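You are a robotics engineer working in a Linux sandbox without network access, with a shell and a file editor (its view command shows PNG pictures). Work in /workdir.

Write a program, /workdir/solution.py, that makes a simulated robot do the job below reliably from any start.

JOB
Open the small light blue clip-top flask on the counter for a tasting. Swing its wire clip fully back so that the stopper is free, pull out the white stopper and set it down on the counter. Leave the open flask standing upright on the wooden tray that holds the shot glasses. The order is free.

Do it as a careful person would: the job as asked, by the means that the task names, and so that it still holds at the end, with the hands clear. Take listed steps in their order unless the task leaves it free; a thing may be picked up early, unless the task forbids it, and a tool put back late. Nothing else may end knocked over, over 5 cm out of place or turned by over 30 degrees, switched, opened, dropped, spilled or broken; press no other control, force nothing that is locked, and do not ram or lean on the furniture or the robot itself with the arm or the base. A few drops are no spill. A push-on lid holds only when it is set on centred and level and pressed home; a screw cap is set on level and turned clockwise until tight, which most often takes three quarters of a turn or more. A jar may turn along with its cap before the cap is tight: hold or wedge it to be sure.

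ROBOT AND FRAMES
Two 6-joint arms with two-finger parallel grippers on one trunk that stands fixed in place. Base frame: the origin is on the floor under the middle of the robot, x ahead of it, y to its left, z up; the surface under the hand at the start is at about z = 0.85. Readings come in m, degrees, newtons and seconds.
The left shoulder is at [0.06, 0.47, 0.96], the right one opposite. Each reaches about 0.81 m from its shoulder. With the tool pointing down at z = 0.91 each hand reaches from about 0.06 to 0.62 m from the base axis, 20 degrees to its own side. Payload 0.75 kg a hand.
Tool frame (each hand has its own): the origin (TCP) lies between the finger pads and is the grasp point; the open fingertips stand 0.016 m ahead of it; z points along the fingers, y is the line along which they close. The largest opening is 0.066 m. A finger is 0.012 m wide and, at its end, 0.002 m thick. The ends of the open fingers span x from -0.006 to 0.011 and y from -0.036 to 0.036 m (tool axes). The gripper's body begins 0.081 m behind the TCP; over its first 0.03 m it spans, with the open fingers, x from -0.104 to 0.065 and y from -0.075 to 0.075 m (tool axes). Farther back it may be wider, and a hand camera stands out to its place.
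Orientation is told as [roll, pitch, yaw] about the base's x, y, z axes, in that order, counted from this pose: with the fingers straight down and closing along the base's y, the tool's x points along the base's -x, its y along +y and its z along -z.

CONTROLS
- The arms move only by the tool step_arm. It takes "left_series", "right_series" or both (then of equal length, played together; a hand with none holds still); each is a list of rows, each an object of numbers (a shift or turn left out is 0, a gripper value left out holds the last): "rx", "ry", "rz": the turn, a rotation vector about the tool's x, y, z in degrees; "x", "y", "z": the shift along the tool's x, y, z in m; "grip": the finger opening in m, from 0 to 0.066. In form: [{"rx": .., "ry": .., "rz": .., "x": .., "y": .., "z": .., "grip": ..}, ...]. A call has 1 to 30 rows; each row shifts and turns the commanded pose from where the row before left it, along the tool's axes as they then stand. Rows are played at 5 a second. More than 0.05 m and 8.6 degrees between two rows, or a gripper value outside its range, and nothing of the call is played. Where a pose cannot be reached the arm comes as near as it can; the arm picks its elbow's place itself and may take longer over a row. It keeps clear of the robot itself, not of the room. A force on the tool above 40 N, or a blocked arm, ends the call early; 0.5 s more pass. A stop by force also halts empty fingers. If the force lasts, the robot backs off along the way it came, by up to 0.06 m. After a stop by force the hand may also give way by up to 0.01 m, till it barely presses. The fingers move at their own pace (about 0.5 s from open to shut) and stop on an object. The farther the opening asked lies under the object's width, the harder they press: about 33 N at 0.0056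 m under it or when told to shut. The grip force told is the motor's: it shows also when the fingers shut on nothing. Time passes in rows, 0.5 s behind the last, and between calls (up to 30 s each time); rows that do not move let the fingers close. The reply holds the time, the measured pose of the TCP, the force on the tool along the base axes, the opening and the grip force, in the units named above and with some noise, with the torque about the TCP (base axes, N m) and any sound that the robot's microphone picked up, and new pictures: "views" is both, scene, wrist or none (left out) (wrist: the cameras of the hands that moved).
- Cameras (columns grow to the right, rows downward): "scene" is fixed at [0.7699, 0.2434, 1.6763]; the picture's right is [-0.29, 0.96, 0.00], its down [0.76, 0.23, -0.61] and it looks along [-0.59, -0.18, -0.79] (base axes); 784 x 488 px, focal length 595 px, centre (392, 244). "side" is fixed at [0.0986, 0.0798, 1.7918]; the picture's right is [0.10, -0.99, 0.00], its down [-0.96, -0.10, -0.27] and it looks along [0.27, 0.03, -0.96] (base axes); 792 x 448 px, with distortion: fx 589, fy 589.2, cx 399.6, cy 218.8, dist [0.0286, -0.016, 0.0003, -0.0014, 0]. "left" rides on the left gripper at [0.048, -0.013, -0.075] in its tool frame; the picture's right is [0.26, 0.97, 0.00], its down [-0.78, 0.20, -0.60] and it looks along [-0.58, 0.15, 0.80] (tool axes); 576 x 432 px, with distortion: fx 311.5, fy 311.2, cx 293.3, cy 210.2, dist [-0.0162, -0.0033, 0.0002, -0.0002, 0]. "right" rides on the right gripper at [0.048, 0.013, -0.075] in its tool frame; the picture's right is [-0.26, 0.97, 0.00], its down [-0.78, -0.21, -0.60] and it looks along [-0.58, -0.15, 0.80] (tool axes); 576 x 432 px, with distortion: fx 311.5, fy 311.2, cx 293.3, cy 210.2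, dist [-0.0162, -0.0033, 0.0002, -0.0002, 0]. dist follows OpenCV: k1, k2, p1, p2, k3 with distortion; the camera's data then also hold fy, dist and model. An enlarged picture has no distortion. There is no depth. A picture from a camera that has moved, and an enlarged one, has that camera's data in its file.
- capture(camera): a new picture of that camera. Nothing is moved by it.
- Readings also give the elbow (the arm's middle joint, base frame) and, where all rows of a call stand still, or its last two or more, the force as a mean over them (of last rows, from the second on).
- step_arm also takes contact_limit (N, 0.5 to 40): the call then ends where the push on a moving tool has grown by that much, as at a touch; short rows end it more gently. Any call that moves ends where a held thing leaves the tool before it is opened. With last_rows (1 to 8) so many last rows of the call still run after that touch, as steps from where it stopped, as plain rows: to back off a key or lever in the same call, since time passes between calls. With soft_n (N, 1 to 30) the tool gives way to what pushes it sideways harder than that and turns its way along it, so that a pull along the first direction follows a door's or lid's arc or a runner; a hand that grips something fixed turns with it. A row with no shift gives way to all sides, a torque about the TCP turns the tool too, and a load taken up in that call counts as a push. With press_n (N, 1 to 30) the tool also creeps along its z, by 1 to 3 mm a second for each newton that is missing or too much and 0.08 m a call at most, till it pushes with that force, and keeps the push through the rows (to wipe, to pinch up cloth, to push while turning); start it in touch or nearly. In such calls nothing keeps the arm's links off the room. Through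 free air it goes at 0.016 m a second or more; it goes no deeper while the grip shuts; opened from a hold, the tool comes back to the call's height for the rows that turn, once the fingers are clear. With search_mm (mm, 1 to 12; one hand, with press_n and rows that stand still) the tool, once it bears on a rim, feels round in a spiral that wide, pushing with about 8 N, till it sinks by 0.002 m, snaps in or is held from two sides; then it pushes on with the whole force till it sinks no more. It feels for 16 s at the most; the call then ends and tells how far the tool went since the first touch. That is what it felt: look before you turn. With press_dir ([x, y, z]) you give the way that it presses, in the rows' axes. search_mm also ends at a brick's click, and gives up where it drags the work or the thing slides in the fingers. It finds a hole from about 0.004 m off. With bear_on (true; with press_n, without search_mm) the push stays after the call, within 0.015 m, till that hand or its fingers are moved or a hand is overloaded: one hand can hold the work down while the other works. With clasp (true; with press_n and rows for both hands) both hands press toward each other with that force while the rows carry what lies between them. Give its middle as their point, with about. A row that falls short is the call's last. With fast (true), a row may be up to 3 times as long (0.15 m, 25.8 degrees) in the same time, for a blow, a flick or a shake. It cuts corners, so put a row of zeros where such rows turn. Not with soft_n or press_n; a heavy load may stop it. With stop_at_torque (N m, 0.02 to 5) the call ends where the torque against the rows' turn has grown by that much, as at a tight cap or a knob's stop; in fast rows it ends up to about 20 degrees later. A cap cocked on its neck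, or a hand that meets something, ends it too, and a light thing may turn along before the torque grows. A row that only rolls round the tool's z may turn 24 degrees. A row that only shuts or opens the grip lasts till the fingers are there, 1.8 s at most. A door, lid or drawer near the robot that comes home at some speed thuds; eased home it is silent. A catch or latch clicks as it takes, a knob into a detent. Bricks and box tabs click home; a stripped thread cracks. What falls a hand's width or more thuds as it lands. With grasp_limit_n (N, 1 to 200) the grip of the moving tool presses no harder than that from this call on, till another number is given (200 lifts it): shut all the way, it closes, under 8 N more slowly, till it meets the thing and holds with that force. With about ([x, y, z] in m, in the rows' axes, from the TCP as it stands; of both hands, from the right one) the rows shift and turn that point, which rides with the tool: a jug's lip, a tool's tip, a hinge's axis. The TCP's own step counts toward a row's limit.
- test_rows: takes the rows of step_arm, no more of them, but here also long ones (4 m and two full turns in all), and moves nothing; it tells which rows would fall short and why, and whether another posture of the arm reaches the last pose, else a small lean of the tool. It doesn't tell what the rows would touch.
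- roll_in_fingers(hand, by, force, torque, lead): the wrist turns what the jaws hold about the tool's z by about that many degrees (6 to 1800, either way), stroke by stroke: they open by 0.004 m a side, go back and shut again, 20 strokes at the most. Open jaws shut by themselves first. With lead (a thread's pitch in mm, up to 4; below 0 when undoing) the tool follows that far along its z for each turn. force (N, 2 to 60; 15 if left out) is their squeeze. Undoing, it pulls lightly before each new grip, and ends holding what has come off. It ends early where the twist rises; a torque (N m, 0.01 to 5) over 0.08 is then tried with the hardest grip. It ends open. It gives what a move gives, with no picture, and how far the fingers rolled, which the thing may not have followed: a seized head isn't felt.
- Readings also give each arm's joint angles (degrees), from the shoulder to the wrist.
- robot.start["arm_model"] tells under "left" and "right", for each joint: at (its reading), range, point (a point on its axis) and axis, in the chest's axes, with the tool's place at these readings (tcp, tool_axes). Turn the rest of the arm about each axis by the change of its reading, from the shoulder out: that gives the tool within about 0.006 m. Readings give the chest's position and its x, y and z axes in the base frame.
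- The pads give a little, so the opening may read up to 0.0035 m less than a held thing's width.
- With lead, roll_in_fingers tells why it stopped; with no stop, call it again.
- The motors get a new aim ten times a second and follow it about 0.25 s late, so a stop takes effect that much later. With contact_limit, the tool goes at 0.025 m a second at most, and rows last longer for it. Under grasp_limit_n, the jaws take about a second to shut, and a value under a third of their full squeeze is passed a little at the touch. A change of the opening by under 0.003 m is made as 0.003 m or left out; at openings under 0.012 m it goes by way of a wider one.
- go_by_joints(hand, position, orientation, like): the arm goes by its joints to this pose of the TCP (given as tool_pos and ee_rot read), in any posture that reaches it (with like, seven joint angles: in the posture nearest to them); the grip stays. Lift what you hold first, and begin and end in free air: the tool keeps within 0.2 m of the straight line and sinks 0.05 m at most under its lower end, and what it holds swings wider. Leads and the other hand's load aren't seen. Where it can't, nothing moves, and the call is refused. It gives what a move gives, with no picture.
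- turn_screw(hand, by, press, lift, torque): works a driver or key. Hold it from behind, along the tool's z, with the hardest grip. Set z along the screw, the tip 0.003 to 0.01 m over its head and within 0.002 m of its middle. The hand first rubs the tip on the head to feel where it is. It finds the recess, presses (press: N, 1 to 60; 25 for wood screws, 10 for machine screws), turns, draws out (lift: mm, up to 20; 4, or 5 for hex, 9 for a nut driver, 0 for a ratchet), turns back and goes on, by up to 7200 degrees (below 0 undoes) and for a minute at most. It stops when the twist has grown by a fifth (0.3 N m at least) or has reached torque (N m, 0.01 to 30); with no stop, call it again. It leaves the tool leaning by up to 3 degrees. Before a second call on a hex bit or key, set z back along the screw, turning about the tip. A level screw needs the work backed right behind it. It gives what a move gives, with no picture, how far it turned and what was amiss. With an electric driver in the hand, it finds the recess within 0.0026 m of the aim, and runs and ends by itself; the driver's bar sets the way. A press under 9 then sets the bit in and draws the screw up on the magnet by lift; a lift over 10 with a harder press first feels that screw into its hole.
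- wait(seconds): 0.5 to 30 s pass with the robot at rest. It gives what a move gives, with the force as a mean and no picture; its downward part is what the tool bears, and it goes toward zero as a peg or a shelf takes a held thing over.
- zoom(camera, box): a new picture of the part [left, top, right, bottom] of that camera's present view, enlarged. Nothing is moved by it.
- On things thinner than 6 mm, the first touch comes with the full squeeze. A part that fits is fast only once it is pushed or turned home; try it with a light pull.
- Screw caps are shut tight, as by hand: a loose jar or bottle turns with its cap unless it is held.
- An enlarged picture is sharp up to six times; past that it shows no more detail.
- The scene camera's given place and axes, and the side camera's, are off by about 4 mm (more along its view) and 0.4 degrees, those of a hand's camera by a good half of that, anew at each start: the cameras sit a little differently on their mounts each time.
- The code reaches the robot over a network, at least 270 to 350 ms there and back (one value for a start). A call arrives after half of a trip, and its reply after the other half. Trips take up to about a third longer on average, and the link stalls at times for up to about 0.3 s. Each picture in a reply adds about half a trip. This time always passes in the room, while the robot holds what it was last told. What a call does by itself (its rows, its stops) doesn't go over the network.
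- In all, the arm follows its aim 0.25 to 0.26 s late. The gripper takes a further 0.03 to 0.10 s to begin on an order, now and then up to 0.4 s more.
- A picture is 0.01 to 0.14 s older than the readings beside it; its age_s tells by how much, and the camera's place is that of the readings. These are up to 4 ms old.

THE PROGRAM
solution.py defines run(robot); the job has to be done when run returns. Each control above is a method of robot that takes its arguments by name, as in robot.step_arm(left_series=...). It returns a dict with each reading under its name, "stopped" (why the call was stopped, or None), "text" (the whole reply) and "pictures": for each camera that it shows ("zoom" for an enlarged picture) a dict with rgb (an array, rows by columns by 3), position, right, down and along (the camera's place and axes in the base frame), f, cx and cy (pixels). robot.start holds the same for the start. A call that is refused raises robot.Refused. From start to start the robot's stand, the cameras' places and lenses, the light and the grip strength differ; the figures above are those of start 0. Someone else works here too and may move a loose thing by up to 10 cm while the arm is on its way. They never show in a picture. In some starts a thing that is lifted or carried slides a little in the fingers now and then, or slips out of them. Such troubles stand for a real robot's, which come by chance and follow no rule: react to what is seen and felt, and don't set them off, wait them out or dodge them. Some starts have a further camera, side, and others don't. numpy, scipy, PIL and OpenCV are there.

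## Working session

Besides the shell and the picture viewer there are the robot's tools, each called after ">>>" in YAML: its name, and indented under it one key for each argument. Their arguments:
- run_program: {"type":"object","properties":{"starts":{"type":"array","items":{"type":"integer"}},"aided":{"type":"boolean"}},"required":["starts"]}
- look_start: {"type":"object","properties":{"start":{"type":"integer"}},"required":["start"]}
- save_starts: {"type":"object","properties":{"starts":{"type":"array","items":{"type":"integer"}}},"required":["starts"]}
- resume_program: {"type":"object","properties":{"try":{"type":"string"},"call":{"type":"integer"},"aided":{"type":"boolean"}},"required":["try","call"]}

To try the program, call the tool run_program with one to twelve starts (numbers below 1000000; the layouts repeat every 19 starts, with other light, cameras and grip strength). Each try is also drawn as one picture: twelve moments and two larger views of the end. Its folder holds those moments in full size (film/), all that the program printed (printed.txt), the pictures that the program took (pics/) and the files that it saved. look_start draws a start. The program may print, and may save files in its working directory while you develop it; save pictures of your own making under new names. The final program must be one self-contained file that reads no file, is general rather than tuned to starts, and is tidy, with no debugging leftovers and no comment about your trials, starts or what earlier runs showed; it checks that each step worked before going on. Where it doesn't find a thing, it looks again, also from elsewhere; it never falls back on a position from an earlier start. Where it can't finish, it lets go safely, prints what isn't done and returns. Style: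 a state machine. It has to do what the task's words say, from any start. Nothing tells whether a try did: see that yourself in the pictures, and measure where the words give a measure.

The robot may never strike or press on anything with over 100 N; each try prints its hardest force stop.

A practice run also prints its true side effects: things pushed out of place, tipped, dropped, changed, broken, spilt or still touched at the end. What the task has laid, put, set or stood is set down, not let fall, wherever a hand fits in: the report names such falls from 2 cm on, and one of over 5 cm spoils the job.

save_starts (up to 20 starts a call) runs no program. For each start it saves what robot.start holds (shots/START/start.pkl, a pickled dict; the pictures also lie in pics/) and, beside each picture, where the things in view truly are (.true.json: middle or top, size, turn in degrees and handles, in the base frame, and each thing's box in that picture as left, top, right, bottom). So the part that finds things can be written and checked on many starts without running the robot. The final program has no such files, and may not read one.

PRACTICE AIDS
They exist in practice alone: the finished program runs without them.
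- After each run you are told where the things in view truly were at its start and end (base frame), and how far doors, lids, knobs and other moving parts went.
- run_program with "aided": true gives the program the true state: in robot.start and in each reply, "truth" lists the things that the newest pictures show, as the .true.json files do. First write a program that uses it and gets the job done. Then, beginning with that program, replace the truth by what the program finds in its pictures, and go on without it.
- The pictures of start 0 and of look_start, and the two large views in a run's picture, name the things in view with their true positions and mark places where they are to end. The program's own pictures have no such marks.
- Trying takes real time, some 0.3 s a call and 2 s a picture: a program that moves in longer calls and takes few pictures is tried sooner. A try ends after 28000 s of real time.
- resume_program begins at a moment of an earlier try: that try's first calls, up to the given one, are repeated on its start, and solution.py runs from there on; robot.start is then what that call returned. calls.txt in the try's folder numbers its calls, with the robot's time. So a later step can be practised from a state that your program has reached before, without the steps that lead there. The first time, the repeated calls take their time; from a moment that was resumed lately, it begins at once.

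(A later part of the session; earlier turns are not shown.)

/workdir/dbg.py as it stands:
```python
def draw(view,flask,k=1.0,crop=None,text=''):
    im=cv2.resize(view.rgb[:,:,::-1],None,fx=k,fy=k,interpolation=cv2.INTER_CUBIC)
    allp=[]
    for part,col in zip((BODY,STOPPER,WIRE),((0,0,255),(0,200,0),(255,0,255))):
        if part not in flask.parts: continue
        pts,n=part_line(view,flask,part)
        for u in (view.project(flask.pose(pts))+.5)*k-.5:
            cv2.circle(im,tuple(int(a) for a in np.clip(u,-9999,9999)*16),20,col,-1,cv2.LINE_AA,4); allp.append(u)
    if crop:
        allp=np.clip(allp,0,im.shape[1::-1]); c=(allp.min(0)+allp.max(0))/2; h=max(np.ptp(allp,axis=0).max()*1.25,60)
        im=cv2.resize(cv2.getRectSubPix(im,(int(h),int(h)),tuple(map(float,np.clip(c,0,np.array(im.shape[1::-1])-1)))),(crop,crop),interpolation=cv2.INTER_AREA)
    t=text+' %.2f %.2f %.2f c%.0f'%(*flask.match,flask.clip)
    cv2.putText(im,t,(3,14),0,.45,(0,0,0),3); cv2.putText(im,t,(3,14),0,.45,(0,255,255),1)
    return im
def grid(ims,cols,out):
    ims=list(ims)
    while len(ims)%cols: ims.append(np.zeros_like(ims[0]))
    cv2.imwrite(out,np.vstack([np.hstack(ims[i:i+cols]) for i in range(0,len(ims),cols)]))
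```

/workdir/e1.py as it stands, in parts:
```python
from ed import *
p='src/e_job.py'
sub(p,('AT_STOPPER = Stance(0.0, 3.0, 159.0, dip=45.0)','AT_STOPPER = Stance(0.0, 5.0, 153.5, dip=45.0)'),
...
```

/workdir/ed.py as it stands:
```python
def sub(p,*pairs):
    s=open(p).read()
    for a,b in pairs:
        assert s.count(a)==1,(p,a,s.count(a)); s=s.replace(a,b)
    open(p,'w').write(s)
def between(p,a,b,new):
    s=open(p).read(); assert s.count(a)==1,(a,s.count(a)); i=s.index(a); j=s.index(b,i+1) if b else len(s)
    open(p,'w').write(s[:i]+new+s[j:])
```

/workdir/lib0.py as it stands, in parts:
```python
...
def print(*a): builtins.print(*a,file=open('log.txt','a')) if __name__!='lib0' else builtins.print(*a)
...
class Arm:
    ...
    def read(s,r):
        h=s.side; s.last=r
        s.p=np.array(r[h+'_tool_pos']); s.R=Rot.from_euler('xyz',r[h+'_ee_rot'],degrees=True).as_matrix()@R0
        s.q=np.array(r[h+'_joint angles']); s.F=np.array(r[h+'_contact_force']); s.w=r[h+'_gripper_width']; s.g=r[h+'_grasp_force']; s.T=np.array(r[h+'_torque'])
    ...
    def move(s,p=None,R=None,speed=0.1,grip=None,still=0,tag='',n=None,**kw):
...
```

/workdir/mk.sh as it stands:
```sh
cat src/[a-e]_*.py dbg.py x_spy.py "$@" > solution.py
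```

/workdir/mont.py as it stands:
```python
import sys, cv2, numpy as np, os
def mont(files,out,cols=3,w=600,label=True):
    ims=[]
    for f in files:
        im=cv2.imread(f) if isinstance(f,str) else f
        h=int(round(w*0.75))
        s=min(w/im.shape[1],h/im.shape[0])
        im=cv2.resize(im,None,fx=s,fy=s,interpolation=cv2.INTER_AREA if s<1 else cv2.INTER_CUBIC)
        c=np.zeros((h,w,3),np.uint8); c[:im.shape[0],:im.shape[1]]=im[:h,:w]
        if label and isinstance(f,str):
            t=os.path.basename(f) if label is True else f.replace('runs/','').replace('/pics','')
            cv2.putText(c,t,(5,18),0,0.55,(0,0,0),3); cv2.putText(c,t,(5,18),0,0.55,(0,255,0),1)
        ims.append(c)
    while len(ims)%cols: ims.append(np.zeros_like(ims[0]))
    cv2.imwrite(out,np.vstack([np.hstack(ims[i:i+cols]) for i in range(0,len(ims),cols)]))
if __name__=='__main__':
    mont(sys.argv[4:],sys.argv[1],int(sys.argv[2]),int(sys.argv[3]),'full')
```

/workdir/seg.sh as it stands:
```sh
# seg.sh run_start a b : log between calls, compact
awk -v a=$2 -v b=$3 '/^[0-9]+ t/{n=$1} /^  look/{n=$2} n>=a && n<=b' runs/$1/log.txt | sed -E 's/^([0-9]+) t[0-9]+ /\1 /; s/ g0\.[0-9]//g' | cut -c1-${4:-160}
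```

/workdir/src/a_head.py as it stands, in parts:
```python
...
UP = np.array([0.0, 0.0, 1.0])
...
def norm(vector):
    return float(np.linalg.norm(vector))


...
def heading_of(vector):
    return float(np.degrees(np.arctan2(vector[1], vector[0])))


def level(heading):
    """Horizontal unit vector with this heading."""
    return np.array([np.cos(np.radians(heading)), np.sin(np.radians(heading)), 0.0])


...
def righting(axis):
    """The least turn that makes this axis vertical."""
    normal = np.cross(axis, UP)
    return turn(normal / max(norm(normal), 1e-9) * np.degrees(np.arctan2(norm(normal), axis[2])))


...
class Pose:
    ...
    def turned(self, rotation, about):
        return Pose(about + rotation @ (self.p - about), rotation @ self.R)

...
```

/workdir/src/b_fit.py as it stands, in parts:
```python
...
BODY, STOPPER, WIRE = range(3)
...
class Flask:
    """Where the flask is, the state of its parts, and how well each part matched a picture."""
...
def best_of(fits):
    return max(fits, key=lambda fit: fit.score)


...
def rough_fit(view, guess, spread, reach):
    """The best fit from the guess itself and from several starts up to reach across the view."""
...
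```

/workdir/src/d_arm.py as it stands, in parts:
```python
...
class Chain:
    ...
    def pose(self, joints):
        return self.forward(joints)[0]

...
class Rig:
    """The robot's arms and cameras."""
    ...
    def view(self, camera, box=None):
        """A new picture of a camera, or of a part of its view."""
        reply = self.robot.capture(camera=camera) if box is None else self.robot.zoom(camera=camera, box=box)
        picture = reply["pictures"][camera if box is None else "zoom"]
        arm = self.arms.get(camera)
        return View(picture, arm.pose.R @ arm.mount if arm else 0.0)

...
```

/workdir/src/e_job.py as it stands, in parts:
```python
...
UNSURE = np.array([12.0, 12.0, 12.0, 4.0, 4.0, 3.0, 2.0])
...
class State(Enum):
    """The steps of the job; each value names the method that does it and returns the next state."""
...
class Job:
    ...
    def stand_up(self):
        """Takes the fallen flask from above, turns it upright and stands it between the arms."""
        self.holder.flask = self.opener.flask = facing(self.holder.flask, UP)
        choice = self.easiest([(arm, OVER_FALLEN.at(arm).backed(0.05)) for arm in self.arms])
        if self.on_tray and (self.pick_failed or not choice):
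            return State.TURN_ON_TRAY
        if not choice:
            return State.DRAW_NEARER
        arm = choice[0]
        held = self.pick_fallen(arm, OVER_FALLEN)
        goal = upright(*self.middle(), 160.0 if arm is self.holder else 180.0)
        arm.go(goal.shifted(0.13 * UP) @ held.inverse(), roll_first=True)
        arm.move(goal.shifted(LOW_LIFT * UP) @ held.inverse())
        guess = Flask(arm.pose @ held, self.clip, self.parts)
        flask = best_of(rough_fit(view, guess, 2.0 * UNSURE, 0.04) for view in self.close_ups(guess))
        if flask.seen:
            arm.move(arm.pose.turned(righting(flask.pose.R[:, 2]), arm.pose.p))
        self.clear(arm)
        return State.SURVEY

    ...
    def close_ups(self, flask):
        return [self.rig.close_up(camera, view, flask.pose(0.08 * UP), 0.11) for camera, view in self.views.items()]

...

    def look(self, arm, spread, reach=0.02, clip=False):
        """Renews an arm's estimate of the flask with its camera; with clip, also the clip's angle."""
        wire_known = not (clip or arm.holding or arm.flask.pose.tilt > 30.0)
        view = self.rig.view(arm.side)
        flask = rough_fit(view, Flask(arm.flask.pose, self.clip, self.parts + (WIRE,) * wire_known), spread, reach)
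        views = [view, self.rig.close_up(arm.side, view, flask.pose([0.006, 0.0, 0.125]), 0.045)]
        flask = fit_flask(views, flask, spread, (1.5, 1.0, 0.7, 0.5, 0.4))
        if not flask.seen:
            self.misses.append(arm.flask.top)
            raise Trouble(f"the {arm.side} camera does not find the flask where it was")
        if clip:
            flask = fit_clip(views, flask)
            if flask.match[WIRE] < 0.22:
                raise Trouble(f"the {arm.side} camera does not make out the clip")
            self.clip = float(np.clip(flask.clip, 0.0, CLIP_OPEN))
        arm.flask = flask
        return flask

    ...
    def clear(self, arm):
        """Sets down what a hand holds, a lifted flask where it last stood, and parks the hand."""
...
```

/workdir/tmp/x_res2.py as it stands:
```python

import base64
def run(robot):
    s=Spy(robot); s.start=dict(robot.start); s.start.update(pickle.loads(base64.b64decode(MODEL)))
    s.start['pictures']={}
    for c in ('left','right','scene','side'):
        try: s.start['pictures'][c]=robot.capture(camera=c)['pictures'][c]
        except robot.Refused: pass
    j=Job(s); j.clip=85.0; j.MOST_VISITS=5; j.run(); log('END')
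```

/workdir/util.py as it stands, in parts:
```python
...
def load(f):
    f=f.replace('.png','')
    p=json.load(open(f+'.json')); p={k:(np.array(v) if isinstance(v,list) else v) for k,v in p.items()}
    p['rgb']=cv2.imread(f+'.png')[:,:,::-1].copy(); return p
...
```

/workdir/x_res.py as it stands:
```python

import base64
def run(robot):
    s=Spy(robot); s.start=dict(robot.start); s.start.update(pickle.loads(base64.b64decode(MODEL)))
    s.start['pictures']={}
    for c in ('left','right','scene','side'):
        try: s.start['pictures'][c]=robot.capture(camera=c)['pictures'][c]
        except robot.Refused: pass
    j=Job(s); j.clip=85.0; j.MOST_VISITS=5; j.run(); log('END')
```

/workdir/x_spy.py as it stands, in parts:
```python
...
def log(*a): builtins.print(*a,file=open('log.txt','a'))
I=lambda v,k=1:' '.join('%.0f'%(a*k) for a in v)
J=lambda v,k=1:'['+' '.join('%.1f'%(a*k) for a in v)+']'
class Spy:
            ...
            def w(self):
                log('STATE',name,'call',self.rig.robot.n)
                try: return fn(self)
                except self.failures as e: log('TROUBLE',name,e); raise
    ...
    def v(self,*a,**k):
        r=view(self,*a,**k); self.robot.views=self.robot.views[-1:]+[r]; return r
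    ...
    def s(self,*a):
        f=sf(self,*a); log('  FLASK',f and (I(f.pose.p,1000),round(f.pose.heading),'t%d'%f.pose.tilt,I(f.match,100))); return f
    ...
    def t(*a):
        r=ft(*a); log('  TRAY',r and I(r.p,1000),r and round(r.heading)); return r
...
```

```bash
cd /workdir && python3 - <<'EOF'
import glob,re
for f in sorted(glob.glob('runs/*/log.txt')):
    L=open(f).read().split('\n'); st=''
    for i,l in enumerate(L):
        if l.startswith('STATE'): st=l.split()[1]
        if 'left the tool' in l:
            prev=[p for p in L[:i] if re.match(r'\d+ t\d+ ',p) and ((' L' in p) if 'left hand' in l else (' R' in p)) and 'GO' not in p][-1:] or ['']
            g=lambda p:' '.join(re.findall(r'[LR]\d+ \[[^\]]*\]|w[\d.]+ g[\d.]+|f\[[^\]]*\]|(?<= )t\d+(?= c)',p))
            print(f[5:-8],st,'|',g(prev[0]),'->',g(l),re.findall(r'row \d+',l))
print()
for f in sorted(glob.glob('runs/*/log.txt')):
    L=open(f).read().split('\n'); st=''
    for i,l in enumerate(L):
        if l.startswith('STATE'): st=l.split()[1]
        if st=='stand_up' and l.startswith('  SPOT'):
            T=[]
            for p in L[i+1:]:
                if p.startswith('STATE'): break
                m=re.search(r'^(\d+) .* t(\d+) c',p)
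                if m: T.append((int(m[1]),int(m[2])))
            if T: print(f[5:-8],T[:3],'end',T[-1])
EOF
```

```text
008_start3  |  -> w0.0 g14 f[405 151 929] t6 ['row 3']
011_start3  |  -> w0.0 g23 f[445 125 929] t0 ['row 4']
011_start3  |  -> w25.6 g32 f[445 125 929] t0 ['row 4']
011_start3  |  ->  ['row 4']
014_start3  | L3 [408 -42 952] w25.6 g32.5 R3 [394 -57 1013] w1.1 g33.2 f[403 -52 921] t6 -> L3 [407 -42 952] w25.6 g32.7 R3 [395 -53 1034] w0.0 g25.6 f[403 -52 921] t8 ['row 3']
026_start9 pull_stopper | L3 [438 -58 932] w31.2 g21.3 R3 [453 -69 1018] w18.1 g21.3 f[447 -59 920] t0 -> L3 [438 -57 931] w31.4 g21.2 R3 [455 -67 1050] w0.0 g17.1 f[447 -59 920] t0 ['row 3']
026_start9 pull_stopper | L3 [444 -53 934] w30.7 g22.3 R3 [456 -58 1019] w18.1 g20.1 f[453 -57 920] t1 -> L3 [443 -54 933] w30.7 g22.2 R3 [454 -53 1061] w0.0 g17.0 f[452 -58 920] t2 ['row 3']
026_start9 pull_stopper | L3 [451 -54 934] w30.2 g21.3 R3 [462 -59 1020] w18.1 g20.5 f[460 -57 920] t2 -> L3 [451 -54 934] w30.4 g20.6 R3 [461 -55 1053] w0.0 g17.3 f[459 -57 920] t2 ['row 1']
028_start9 pull_stopper | L3 [445 -53 934] w30.4 g21.8 R3 [456 -60 1019] w18.5 g8.5 f[453 -57 920] t2 -> L3 [443 -54 934] w30.4 g21.6 R3 [455 -58 1054] w0.0 g6.8 f[452 -57 920] t2 ['row 3']
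029_start25 carry | L8 [389 -46 944] w25.9 g24.4 R8 [393 -56 1021] w17.9 g22.9 f[386 -54 920] t1 -> L9 [389 -45 999] w0.0 g20.7 f[435 -121 867] t90 ['row 6']
029_start25 carry | L9 [389 -45 999] w0.0 g20.7 f[435 -121 867] t90 ->  ['row 6']
033_start39 carry | L2 [416 -43 946] w26.1 g30.2 f[414 -51 920] t0 -> L9 [416 -43 1012] w0.0 g24.3 f[482 -139 867] t91 ['row 7']
033_start39 carry | L9 [416 -43 1012] w0.0 g24.3 f[482 -139 867] t91 ->  ['row 7']
034_start11 fetch_stopper | R2 [365 -216 872] w17.3 g4.8 f[462 163 929] t0 -> R2 [365 -216 873] w0.0 g23.6 f[462 163 929] t0 ['row 2']
034_start11 fetch_stopper | R2 [365 -216 873] w0.0 g23.6 f[462 163 929] t0 ->  ['row 2']
034_start13 stand_up | L2 [502 102 877] w42.1 g32.4 f[486 102 876] t91 -> L10 [500 103 974] w0.0 g26.2 f[497 103 876] t90 ['row 8']
034_start13 stand_up | L10 [500 103 974] w0.0 g26.2 f[497 103 876] t90 ->  ['row 8']
034_start6 carry | L2 [390 -48 945] w25.7 g26.6 f[387 -55 920] t0 -> L9 [389 -47 998] w0.0 g19.7 f[509 -1 867] t84 ['row 6']
034_start6 carry | L9 [389 -47 998] w0.0 g19.7 f[509 -1 867] t84 ->  ['row 6']
035_start44 recover | L8 [388 -48 1026] w26.3 g0.1 f[381 -63 915] t43 -> L5 [388 -48 1030] w0.0 g15.7 R5 [303 -268 1110] w40.0 g0.0 f[459 -51 867] t91 ['row 1']
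035_start44 recover | L5 [388 -48 1030] w0.0 g15.7 R5 [303 -268 1110] w40.0 g0.0 f[459 -51 867] t91 ->  ['row 1']
035_start44 carry | L2 [467 -37 943] w26.0 g19.5 f[462 -44 920] t0 -> L10 [465 -37 1002] w0.0 g14.5 f[548 -105 867] t90 ['row 7']
035_start44 carry | L10 [465 -37 1002] w0.0 g14.5 f[548 -105 867] t90 ->  ['row 7']
037_start44 carry | L2 [409 -37 945] w26.2 g19.4 f[404 -43 920] t0 -> L9 [408 -35 997] w0.9 g19.9 f[402 -47 926] t12 ['row 6']
037_start44 carry | L9 [408 -35 997] w0.9 g19.9 f[402 -47 926] t12 ->  ['row 6']
038_start48 carry | L2 [444 -38 979] w18.6 g29.0 f[442 -52 920] t2 -> L10 [443 -38 1051] w0.0 g25.5 f[448 -49 920] t1 ['row 9']
038_start48 carry | L10 [443 -38 1051] w0.0 g25.5 f[448 -49 920] t1 ->  ['row 9']
039_start48 hold_body | L2 [442 158 957] w65.6 g0.0 f[435 140 929] t0 -> L2 [442 157 956] w26.0 g9.1 f[435 141 929] t1 ['row 1']
039_start48 hold_body | L2 [442 157 956] w26.0 g9.1 f[435 141 929] t1 ->  ['row 1']
041_start19 carry | L2 [373 -60 939] w26.0 g32.0 f[385 -59 920] t2 -> L9 [373 -60 995] w0.0 g25.0 f[363 -152 867] t90 ['row 6']
041_start19 carry | L9 [373 -60 995] w0.0 g25.0 f[363 -152 867] t90 ->  ['row 6']
041_start19 carry | L2 [378 -24 937] w25.7 g31.2 f[387 -25 920] t0 -> L13 [377 -24 984] w0.0 g25.1 f[378 -98 867] t90 ['row 5']
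045_start53 turn_on_tray | L2 [430 59 911] w40.3 g8.1 f[431 54 893] t74 -> L2 [431 59 918] w16.9 g33.2 f[427 59 894] t73 ['row 2']
045_start54 steady_flask | L2 [425 138 948] w65.5 g0.1 f[435 139 929] t0 -> L2 [425 139 947] w25.9 g9.3 f[436 140 929] t2 ['row 1']
048_start73 carry | L2 [430 -60 936] w26.3 g22.2 f[438 -63 920] t0 -> L10 [428 -58 989] w0.0 g18.3 f[487 -154 867] t91 ['row 6']
048_start73 carry | L10 [428 -58 989] w0.0 g18.3 f[487 -154 867] t91 ->  ['row 6']
052_start80 carry | L2 [428 -22 952] w25.7 g31.9 f[426 -34 920] t1 -> L9 [427 -21 1011] w0.0 g25.3 f[332 13 864] t90 ['row 7']
052_start80 carry | L9 [427 -21 1011] w0.0 g25.3 f[332 13 864] t90 ->  ['row 7']

033_start39 [(178, 5), (181, 2)] end (181, 2)
034_start13 [(246, 91), (247, 91)] end (247, 91)
034_start13 [(298, 2), (301, 1)] end (301, 1)
034_start9 [(173, 2), (175, 1)] end (175, 1)
035_start44 [(184, 2), (187, 2), (188, 2)] end (202, 0)
037_start44 [(71, 3), (74, 1), (75, 1)] end (89, 0)
040_start44 [(71, 2), (74, 1), (75, 1)] end (90, 0)
041_start14 [(154, 4), (157, 1), (158, 1)] end (172, 0)
041_start16 [(217, 7), (219, 5), (220, 5)] end (226, 91)
041_start16 [(260, 5), (262, 2), (263, 2)] end (279, 0)
041_start17 [(202, 3), (205, 2), (206, 2)] end (225, 0)
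041_start19 [(165, 1), (168, 1), (169, 1)] end (185, 0)
041_start19 [(322, 1), (325, 1), (326, 1)] end (341, 0)
043_start16 [(101, 6), (104, 1), (105, 1)] end (118, 0)
044_start2 [(85, 4), (88, 3), (89, 3)] end (104, 0)
045_start53 [(577, 3), (580, 0), (581, 0)] end (595, 0)
048_start73 [(164, 5), (167, 2), (168, 2)] end (185, 0)
049_start53 [(127, 1), (130, 1), (131, 1)] end (146, 0)
052_start80 [(70, 4), (73, 6), (74, 7)] end (94, 0)
052_start80 [(288, 3), (291, 15), (292, 16)] end (311, 88)
```

```bash
cd /workdir && wc -l runs/052_start80/calls.txt; head -3 runs/052_start80/calls.txt; sed -n '400,416p' runs/052_start80/calls.txt | tr '\n' ';'; cat > tmp/x_up.py <<'EOF'

def _up():
    G=globals(); rf=rough_fit; n=[0]
    def r(view,guess,spread,reach):
        f=rf(view,guess,spread,reach)
        if norm(view.camera.p-guess.top)>.45:
            n[0]+=1; T=lambda f:(f.pose.p,f.pose.R,f.clip,f.parts)
            enc=lambda v:dict(rgb=cv2.imencode('.png',v.rgb)[1],f=v.f,cx=v.centre[0]+.5,cy=v.centre[1]+.5,position=v.camera.p,right=v.camera.R[:,0],down=v.camera.R[:,1],along=v.camera.R[:,2])
            pickle.dump(dict(tool=(guess.pose.p,guess.pose.R),guess=T(guess),fit=T(f),spread=spread,pics=[enc(view)]),open('up%d.pkl'%n[0],'wb'))
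            cv2.imwrite('up%d.png'%n[0],np.hstack([draw(view,guess,2,450,'guess'),draw(view,f,2,450,'fit')]))
            log('  UP',n[0],J(f.top-guess.top,1000),'t%.0f'%f.pose.tilt,I(f.match,100))
        return f
    G['rough_fit']=r
_up()
EOF
sed 's/j.MOST_VISITS=5/j.MOST_VISITS=1/' x_res.py > tmp/x_res2.py; sh mk.sh tmp/x_up.py tmp/x_res2.py tmp/model.py
```

```text
508 runs/052_start80/calls.txt
1 2.4 s go_by_joints
2 4.9 s go_by_joints
3 5.2 s capture
400 598.0 s zoom;401 598.5 s zoom;402 601.5 s step_arm;403 602.6 s go_by_joints;404 603.8 s step_arm;405 605.2 s step_arm;406 606.3 s go_by_joints;407 608.0 s step_arm;408 610.4 s step_arm;409 612.4 s go_by_joints;410 613.4 s go_by_joints;411 614.5 s go_by_joints;412 614.8 s capture;413 615.3 s capture;414 617.6 s zoom;415 620.7 s zoom;416 625.1 s go_by_joints;
```

>>> resume_program:
  try: "052_start80"
  call: 409
  aided: true

```text
start 80: the program ran to its end; ended at 694 s after 54 calls; force stops 0; side effects: flask blue tipped; flask blue was dropped, not set down; picture: runs/053_start80/film.png
truly, at the start (base frame, m): wire clip middle [0.49, -0.01, 0.988], turned to 0.0 degrees (shut 0.0, open 85.0); blue clip top flask middle [0.486, -0.01, 0.92], turned -90.0 degrees; wooden tray middle [0.53, 0.25, 0.881], turned -90.0 degrees; bottle stopper middle [0.49, -0.01, 0.991], turned -90.0 degrees; shot glass middle [0.49, 0.36, 0.889], turned -90.0 degrees; shot glass middle [0.59, 0.36, 0.889], turned -90.0 degrees
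truly, at the end (base frame, m): wire clip middle [0.57, 0.035, 0.884], turned to 64.4 degrees (shut 0.0, open 85.0); blue clip top flask middle [0.517, 0.021, 0.867], turned -77.0 degrees; wooden tray middle [0.535, 0.262, 0.881], turned -88.0 degrees; shot glass middle [0.491, 0.37, 0.889], turned -88.0 degrees; shot glass middle [0.591, 0.374, 0.889], turned -88.0 degrees; certificate card middle [0.63, -0.31, 0.85], its own corners [[0.599, -0.243, 0.85], [0.586, -0.369, 0.85], [0.661, -0.377, 0.85], [0.674, -0.251, 0.85]], 100% lying open; top base unit drawer middle [0.529, -0.355, 0.735], slid to 0.0 (shut 0.0, open 0.475); bottle stopper middle [0.587, 0.037, 0.862], turned -77.0 degrees
truly, parts that move: wire clip turns from 0 (shut) to 85 (open) degrees: 0 at the start, 0 to 85 on the way, 64.4 at the end; top base unit drawer slides from 0 (shut) to 475 (open) mm: 0 at the start, 0 to 0 on the way, 0 at the end; second base unit drawer slides from 0 (shut) to 475 (open) mm: 0 at the start, 0 to 0 on the way, 0 at the end; third base unit drawer slides from 0 (shut) to 475 (open) mm: 0 at the start, 0 to 0 on the way, 0 at the end
Not finished (stopped in row 5 (right hand): the held thing left the tool; the commanded pose is now the measured one): the stopper is not out; the stopper is not seen on the counter; the open flask is not left standing on the tray
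```

```bash
cd /workdir && sh seg.sh 053_start80 30 54 200; ls runs/053_start80 | grep up
```

```text
30 R2 [329 10 877] j(83 -1 46 -134) F[-1 0 5] w66.1 | f[332 13 864] y-74 t89 c60.5 s[264 -9 868] 89 
31 R2 [329 11 876] j(83 -1 45 -134) F[4 8 15] w66.1 | f[332 13 864] y-74 t89 c60.5 s[264 -9 868] 89 
32 R2 [329 11 876] j(83 -1 45 -134) F[1 6 17] w66.1 | f[332 13 864] y-74 t89 c60.5 s[264 -9 868] 89 
33 R2 [328 11 880] j(83 -0 46 -134) F[2 6 -7] w66.1 | f[332 13 864] y-74 t89 c60.5 s[264 -9 868] 89 
34 R2 [329 11 881] j(83 -0 46 -134) F[8 13 -0] w48.8 g9.2 | f[332 14 864] y-74 t89 c60.5 s[264 -8 868] 89 
35 R2 [329 11 881] j(83 -1 46 -134) F[2 5 -2] w48.4 g32.0 | f[332 14 864] y-74 t89 c60.5 s[264 -8 868] 89 
36 R13 [294 -50 1038] j(84 -0 66 -135) F[9 16 1] w48.4 g32.7 | f[301 -49 1020] y-75 t89 c60.5 s[232 -70 1025] 89 
  SPOT 430 -50 850 wish 410 -50 960
37 GO right 297 -49 1029 j 61 11 0 84 0 65 104 
38 GO right 422 -52 1062 j 68 22 0 87 -80 64 104 
39 R8 [422 -51 996] j(92 -84 63 115) F[-1 -5 -0] w0.0 g25.7 | f[517 20 867] y-77 t91 c64.4 s[587 36 862] 91 stopped in row 5 (right hand): the held thing left the tool; the commanded pose is now the m
40 GO right 421 -52 995 j 68 27 0 92 -84 63 115 
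TROUBLE stand_up stopped in row 5 (right hand): the held thing left the tool; the commanded pose is now the measured one
STATE recover call 40
41 L2 [302 267 1111] j(116 32 66 -55) F[-10 4 -10] w66.1 R2 [421 -52 994] j(92 -84 63 115) F[0 4 -1] w0.0 g25.5 | f[517 21 867] y-77 t91 c64.4 s[587 37 862] 91 
42 R2 [421 -52 994] j(92 -84 63 115) F[-1 -1 -3] w65.9 | f[517 21 867] y-77 t91 c64.4 s[587 37 862] 91 
43 R9 [352 -68 1070] j(96 -77 71 107) F[3 3 -7] w65.9 | f[517 21 867] y-77 t91 c64.4 s[587 37 862] 91 
44 GO right 301 -270 1108 j 22 -27 0 116 31 66 -54 
45 L2 [303 267 1110] j(116 32 66 -55) F[-10 4 -9] w66.1 | f[517 21 867] y-77 t91 c64.4 s[587 37 862] 91 
46 GO left 303 268 1110 j 22 -27 0 115 32 66 -55 
47 R2 [301 -270 1109] j(116 31 66 -54) F[11 5 7] w65.9 | f[517 21 867] y-77 t91 c64.4 s[587 37 862] 91 
48 GO right 301 -270 1109 j 22 -27 0 116 31 66 -54 
49 L2 [302 268 1110] j(115 32 66 -55) F[10 -6 4] w66.1 | f[517 21 867] y-77 t91 c64.4 s[587 37 862] 91 
50 GO left 302 268 1110 j 22 -27 0 115 32 66 -55 
END
```

>>> resume_program:
  try: "052_start80"
  call: 409
  aided: true

```text
start 80: the program ran to its end; ended at 715 s after 67 calls; force stops 0; side effects: none; picture: runs/054_start80/film.png
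truly, at the start (base frame, m): wire clip middle [0.49, -0.01, 0.988], turned to 0.0 degrees (shut 0.0, open 85.0); blue clip top flask middle [0.486, -0.01, 0.92], turned -90.0 degrees; wooden tray middle [0.53, 0.25, 0.881], turned -90.0 degrees; bottle stopper middle [0.49, -0.01, 0.991], turned -90.0 degrees; shot glass middle [0.49, 0.36, 0.889], turned -90.0 degrees; shot glass middle [0.59, 0.36, 0.889], turned -90.0 degrees
truly, at the end (base frame, m): wire clip middle [0.449, -0.033, 0.976], turned to 60.6 degrees (shut 0.0, open 85.0); blue clip top flask middle [0.432, -0.03, 0.92], turned 79.0 degrees; wooden tray middle [0.535, 0.262, 0.881], turned -88.0 degrees; bottle stopper middle [0.428, -0.029, 0.991], turned 79.0 degrees; shot glass middle [0.491, 0.37, 0.889], turned -88.0 degrees; shot glass middle [0.591, 0.373, 0.889], turned -88.0 degrees; certificate card middle [0.63, -0.31, 0.85], its own corners [[0.599, -0.243, 0.85], [0.586, -0.369, 0.85], [0.661, -0.377, 0.85], [0.674, -0.251, 0.85]], 100% lying open; top base unit drawer middle [0.529, -0.355, 0.735], slid to 0.0 (shut 0.0, open 0.475)
truly, parts that move: wire clip turns from 0 (shut) to 85 (open) degrees: 0 at the start, 0 to 60.6 on the way, 60.6 at the end; top base unit drawer slides from 0 (shut) to 475 (open) mm: 0 at the start, 0 to 0 on the way, 0 at the end
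Not finished (a step had no effect): the stopper is not out; the stopper is not seen on the counter; the open flask is not left standing on the tray
```

```bash
cd /workdir && sh seg.sh 054_start80 36 46 170; ls runs/054_start80 | grep up; python3 mont.py tmp/m.png 1 900 runs/054_start80/up*.png
```

```text
38 R3 [421 -48 950] j(93 -83 58 122) F[6 18 -9] w48.2 g30.7 | f[435 -38 957] y75 t6 c60.5 s[435 -44 1028] 6 
39 R2 [421 -48 947] j(93 -83 58 122) F[-2 -0 4] w48.2 g30.7 | f[435 -38 954] y75 t6 c60.5 s[435 -44 1025] 6 
40 R2 [421 -48 944] j(93 -83 58 122) F[-0 3 5] w48.2 g30.4 | f[435 -38 951] y75 t6 c60.6 s[435 -44 1022] 6 
41 R2 [421 -48 941] j(94 -83 58 123) F[0 3 3] w48.2 g30.7 | f[435 -38 948] y75 t6 c60.6 s[435 -44 1019] 6 
42 R2 [420 -48 938] j(94 -84 58 124) F[-1 4 5] w48.2 g30.6 | f[435 -38 944] y75 t6 c60.6 s[435 -44 1016] 6 
43 R2 [420 -48 934] j(94 -84 58 124) F[-1 -1 4] w48.2 g30.2 | f[435 -38 940] y75 t6 c60.6 s[435 -45 1012] 6 
44 R2 [420 -48 932] j(94 -84 58 124) F[-1 2 4] w48.2 g31.3 | f[435 -38 939] y75 t6 c60.6 s[435 -44 1010] 6 
45 R2 [420 -49 928] j(94 -84 58 125) F[-1 1 4] w48.2 g30.9 | f[435 -38 935] y75 t6 c60.6 s[435 -45 1006] 6 
46 R2 [421 -48 926] j(94 -85 58 125) F[-1 2 5] w48.2 g30.1 | f[435 -38 932] y75 t6 c60.6 s[435 -44 1004] 6 
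up1.pkl
up1.png
up2.pkl
up2.png
```

View /workdir/tmp/m.png

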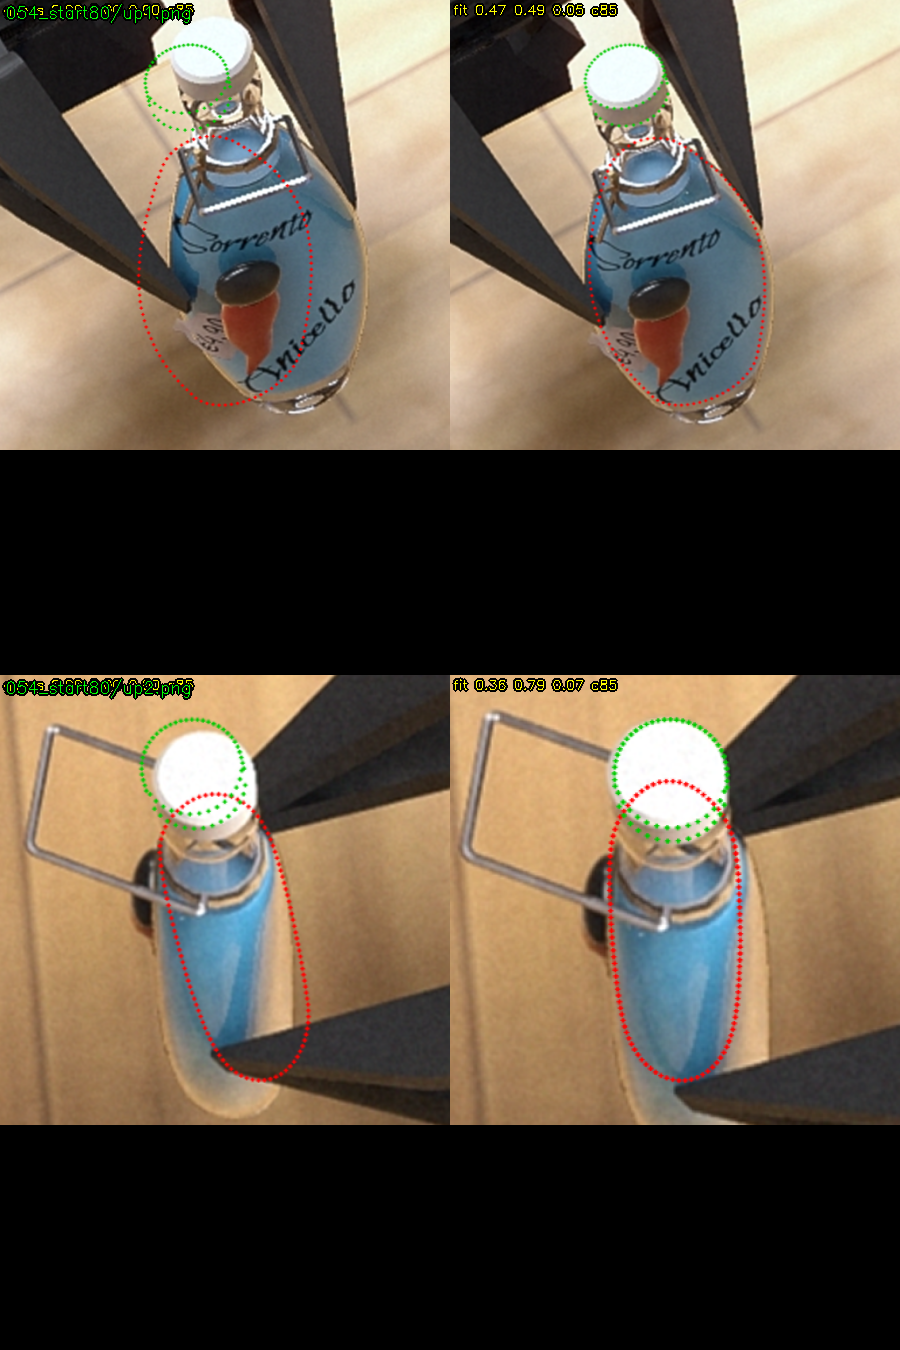

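```bash
cd /workdir && sh seg.sh 054_start80 33 38 170; cat > e22.py <<'EOF'
from ed import sub
sub('src/e_job.py',
('''        guess = Flask(arm.pose @ held, self.clip, self.parts)
        flask = best_of(rough_fit(view, guess, 2.0 * UNSURE, 0.04) for view in self.close_ups(guess))
        if flask.seen:
            arm.move(arm.pose.turned(righting(flask.pose.R[:, 2]), arm.pose.p))
        self.clear(arm)
''','''        arm.move(arm.pose.turned(righting(self.sighted_axis(arm.pose @ held)), arm.pose.p))
        self.clear(arm)
'''),
('''    def look(self, arm, spread, reach=0.02, clip=False):''','''    def sighted_axis(self, pose):
        """The axis of a flask that is held about upright; each fixed camera tells only the lean across its view."""
        guess, axis = Flask(pose, self.clip, self.parts), pose.R[:, 2]
        for view in self.close_ups(guess):
            flask = rough_fit(view, guess, 1.5 * UNSURE, 0.04)
            if flask.seen:
                across = level(heading_of(flask.top - view.camera.p) + 90.0)
                axis = axis + 0.8 * across * np.clip(across @ (flask.pose.R[:, 2] - axis), -0.1, 0.1)
        return axis

    def look(self, arm, spread, reach=0.02, clip=False):'''))
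EOF
python3 e22.py; cat > t55.py <<'EOF'
from t26 import *
np.set_printoptions(precision=2)
for r in sys.argv[1:]:
  D=[L(f) for f in sorted(glob.glob('runs/%s/up*.pkl'%r))]
  g=D[0][0]['g']; print('guess',np.degrees(g.pose.R[:2,2]))
  for d,vs,old,_ in D:
    for k in (2,1.5,1):
        f=rough_fit(vs[0],g,k*UNSURE,.04); print(k,np.degrees(f.pose.R[:2,2]),np.round(f.match,2),'view',round(heading_of(f.top-vs[0].camera.p)),vs[0].camera.p)
  job=types.SimpleNamespace(clip=85,parts=(BODY,STOPPER),close_ups=lambda g:[d[1][0] for d in D])
  print('axis',np.degrees(Job.sighted_axis(job,g.pose)[:2]))
EOF
python3 t55.py 054_start80
cat > tmp/x_sur.py <<'EOF'

def _sur():
    view=Rig.view; n=[0]
    enc=lambda v:dict(rgb=cv2.imencode('.png',v.rgb)[1],f=v.f,cx=v.centre[0]+.5,cy=v.centre[1]+.5,position=v.camera.p,right=v.camera.R[:,0],down=v.camera.R[:,1],along=v.camera.R[:,2])
    def v(self,camera,box=None):
        r=view(self,camera,box); n[0]+=1
        if n[0]<30: pickle.dump(enc(r),open('v%02d_%s_%s.pkl'%(n[0],camera,'zoom' if box else 'all'),'wb'))
        return r
    Rig.view=v
    def stop(self): return State.DONE
    Job.stand_up=Job.approach=stop
_sur()
EOF
sh mk.sh tmp/x_sur.py tmp/x_res2.py tmp/model.py; sed -n '469,475p' runs/052_start80/calls.txt | tr '\n' ';'
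```

```text
33 GO right 297 -47 1029 j 61 12 0 83 0 66 105 
34 GO right 421 -51 1062 j 68 22 0 87 -80 64 105 
35 R8 [421 -48 955] j(93 -88 62 121) F[1 2 4] w48.2 g30.8 | f[435 -37 963] y76 t3 c60.5 s[428 -39 1035] 3 
  UP 1 [3.0 6.6 9.9] t3 47 49 5
  UP 2 [-1.2 -8.5 -26.2] t6 36 79 7
38 R3 [421 -48 950] j(93 -83 58 122) F[6 18 -9] w48.2 g30.7 | f[435 -38 957] y75 t6 c60.5 s[435 -44 1028] 6 
guess [ 0.63 -0.35]
2 [-2.59 -1.94] [0.47 0.49 0.05] view 160 [ 0.83 -0.19  1.62]
1.5 [-2.56 -1.97] [0.47 0.5  0.03] view 160 [ 0.83 -0.19  1.62]
1 [-2.56 -1.97] [0.45 0.5  0.02] view 160 [ 0.83 -0.19  1.62]
2 [-4.27  4.03] [0.36 0.79 0.07] view -83 [0.39 0.29 1.82]
1.5 [-4.23  4.15] [0.35 0.8  0.07] view -83 [0.39 0.29 1.82]
1 [-4.06  4.27] [0.34 0.8  0.06] view -83 [0.39 0.29 1.82]
axis [-2.71 -2.64]
469 700.9 s step_arm;470 704.6 s step_arm;471 707.9 s go_by_joints;472 708.9 s go_by_joints;473 710.0 s go_by_joints;474 710.4 s capture;475 710.9 s capture;
```

>>> resume_program:
  try: "052_start80"
  call: 471
  aided: true

```text
start 80: the program ran to its end; ended at 721 s after 10 calls; force stops 0; side effects: flask blue tipped; flask blue was dropped, not set down; blue clip top flask was let fall 14 cm into its place; picture: runs/055_start80/film.png
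truly, at the start (base frame, m): wire clip middle [0.49, -0.01, 0.988], turned to 0.0 degrees (shut 0.0, open 85.0); blue clip top flask middle [0.486, -0.01, 0.92], turned -90.0 degrees; wooden tray middle [0.53, 0.25, 0.881], turned -90.0 degrees; bottle stopper middle [0.49, -0.01, 0.991], turned -90.0 degrees; shot glass middle [0.49, 0.36, 0.889], turned -90.0 degrees; shot glass middle [0.59, 0.36, 0.889], turned -90.0 degrees
truly, at the end (base frame, m): wire clip middle [0.255, -0.091, 0.884], turned to 60.3 degrees (shut 0.0, open 85.0); blue clip top flask middle [0.308, -0.076, 0.867], turned 104.0 degrees; wooden tray middle [0.535, 0.262, 0.881], turned -88.0 degrees; bottle stopper middle [0.239, -0.094, 0.864], turned 104.0 degrees; shot glass middle [0.491, 0.37, 0.889], turned -88.0 degrees; shot glass middle [0.591, 0.373, 0.889], turned -88.0 degrees; certificate card middle [0.63, -0.31, 0.85], its own corners [[0.599, -0.243, 0.85], [0.586, -0.369, 0.85], [0.661, -0.377, 0.85], [0.674, -0.251, 0.85]], 100% lying open; top base unit drawer middle [0.529, -0.355, 0.735], slid to 0.0 (shut 0.0, open 0.475)
truly, parts that move: wire clip turns from 0 (shut) to 85 (open) degrees: 0 at the start, 0 to 60.5 on the way, 60.3 at the end; base unit door turns from 0 (shut) to 108 (open) degrees: 0 at the start, 0 to 0 on the way, 0 at the end; top base unit drawer slides from 0 (shut) to 475 (open) mm: 0 at the start, 0 to 0 on the way, 0 at the end
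Not finished (a step had no effect): the stopper is not out; the stopper is not seen on the counter; the open flask is not left standing on the tray
```

```bash
cd /workdir && python3 - <<'EOF'
import glob,re
for f in sorted(glob.glob('runs/*/log.txt')):
    L=open(f).read().split('\n'); last=None; out=[]
    for l in L:
        m=re.search(r'f\[(\S+) (\S+) (\S+)\] y(-?\d+) t(\d+) (?:c(-?[\d.]+))? ?(?:s\[(\S+) (\S+) (\S+)\])?',l)
        if m: last=m.groups()
        if l.startswith('  FLASK') and last and int(last[4])>30:
            e='%s,%s,%s t%s c%s sz%s %s'%(*last[:3],last[4],last[5],last[8],'NONE' if 'None' in l else '')
            if e not in out: out.append(e)
    if out: print(f[5:-8],' | '.join(out))
EOF
sed -n '472,500p' runs/052_start80/calls.txt | awk '{print $4}' | tr '\n' ' '; python3 - <<'EOF'
import pickle,glob,cv2,numpy as np
fs=sorted(glob.glob('/workdir/runs/055_start80/v*all.pkl'))[:2]
ims=[cv2.imdecode(pickle.load(open(f,'rb'))['rgb'],1)[:,:,::-1] for f in fs]
cv2.imwrite('/workdir/tmp/m.png',np.hstack([cv2.resize(i,(int(i.shape[1]*380/i.shape[0]),380)) for i in ims]))
EOF
```

```text
029_start25 438,-120,867 t90 c61.5 sz858 NONE | 438,-120,867 t90 c61.5 sz858 
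033_start39 481,-140,867 t91 c63.4 sz862 
034_start13 487,106,876 t91 c49.5 sz871  | 497,103,876 t90 c48.6 sz873  | 259,59,867 t90 c48.5 sz863 
034_start6 510,0,864 t87 c26.1 sz871 
034_start9 443,-22,867 t91 c55.6 sz862 
035_start44 459,-51,867 t91 c55.6 sz862  | 419,-84,867 t90 c54.9 sz864  | 547,-105,867 t90 c71.5 sz864 
036_start44 548,-105,867 t90 c71.5 sz864  | 549,-103,867 t90 c71.5 sz864  | 548,-104,867 t90 c71.5 sz864  | 548,-104,867 t90 c71.4 sz864  | 547,-104,867 t90 c71.4 sz864  | 550,-102,867 t90 c71.4 sz864 
037_start44 416,-157,867 t90 c71.5 sz864 
040_start44 414,-158,867 t90 c55.5 sz864 
041_start14 435,161,876 t90 c58.0 sz873 
041_start16 497,135,876 t90 c45.4 sz873  | 444,170,876 t90 c45.2 sz873  | 311,-70,867 t91 c5.9 sz862 
041_start17 530,-29,867 t91 c68.5 sz862  | 415,-160,867 t90 c68.5 sz864 
041_start19 362,-153,867 t91 c37.8 sz862  | 378,-98,867 t90 c41.1 sz864 
041_start2 509,103,876 t90 c74.8 sz873  | 462,157,876 t90 c74.7 sz873  | 466,156,876 t90 c74.7 sz873  | 466,154,876 t90 c74.6 sz873  | 470,152,876 t90 c74.6 sz873 
041_start6 485,-42,867 t90 c73.3 sz864  | 423,-133,867 t91 c73.3 sz862  | 416,-135,867 t90 c73.2 sz864  | 419,-134,867 t90 c73.0 sz864  | 416,-129,867 t90 c72.7 sz864 
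042_start6 423,-179,867 t90 c73.3 sz864  | 418,-188,867 t90 c73.1 sz864  | 414,-193,867 t90 c73.1 sz864  | 427,-186,867 t90 c72.8 sz864 
043_start16 464,166,876 t91 c45.3 sz871 
044_start2 466,159,876 t90 c74.7 sz873 
045_start53 414,75,893 t74 c81.4 sz910  | 415,74,893 t74 c81.4 sz910  | 419,69,893 t74 c81.5 sz910  | 422,65,893 t74 c81.5 sz910  | 425,62,893 t74 c81.5 sz910  | 427,60,893 t74 c81.5 sz910  | 429,58,893 t74 c81.5 sz910  | 453,149,876 t90 c81.5 sz873  | 415,193,893 t74 c81.5 sz909 
048_start73 490,-154,867 t91 c27.5 sz863 
049_start53 417,71,893 t74 c81.4 sz910  | 447,148,876 t90 c81.4 sz873 
052_start80 468,-72,864 t89 c5.9 sz868  | 332,13,864 t89 c60.5 sz868  | 517,-75,871 t88 c36.1 sz875 NONE
go_by_joints go_by_joints capture capture zoom zoom step_arm capture capture capture zoom zoom zoom go_by_joints step_arm capture capture capture zoom zoom go_by_joints step_arm capture capture capture zoom zoom go_by_joints step_arm 
```

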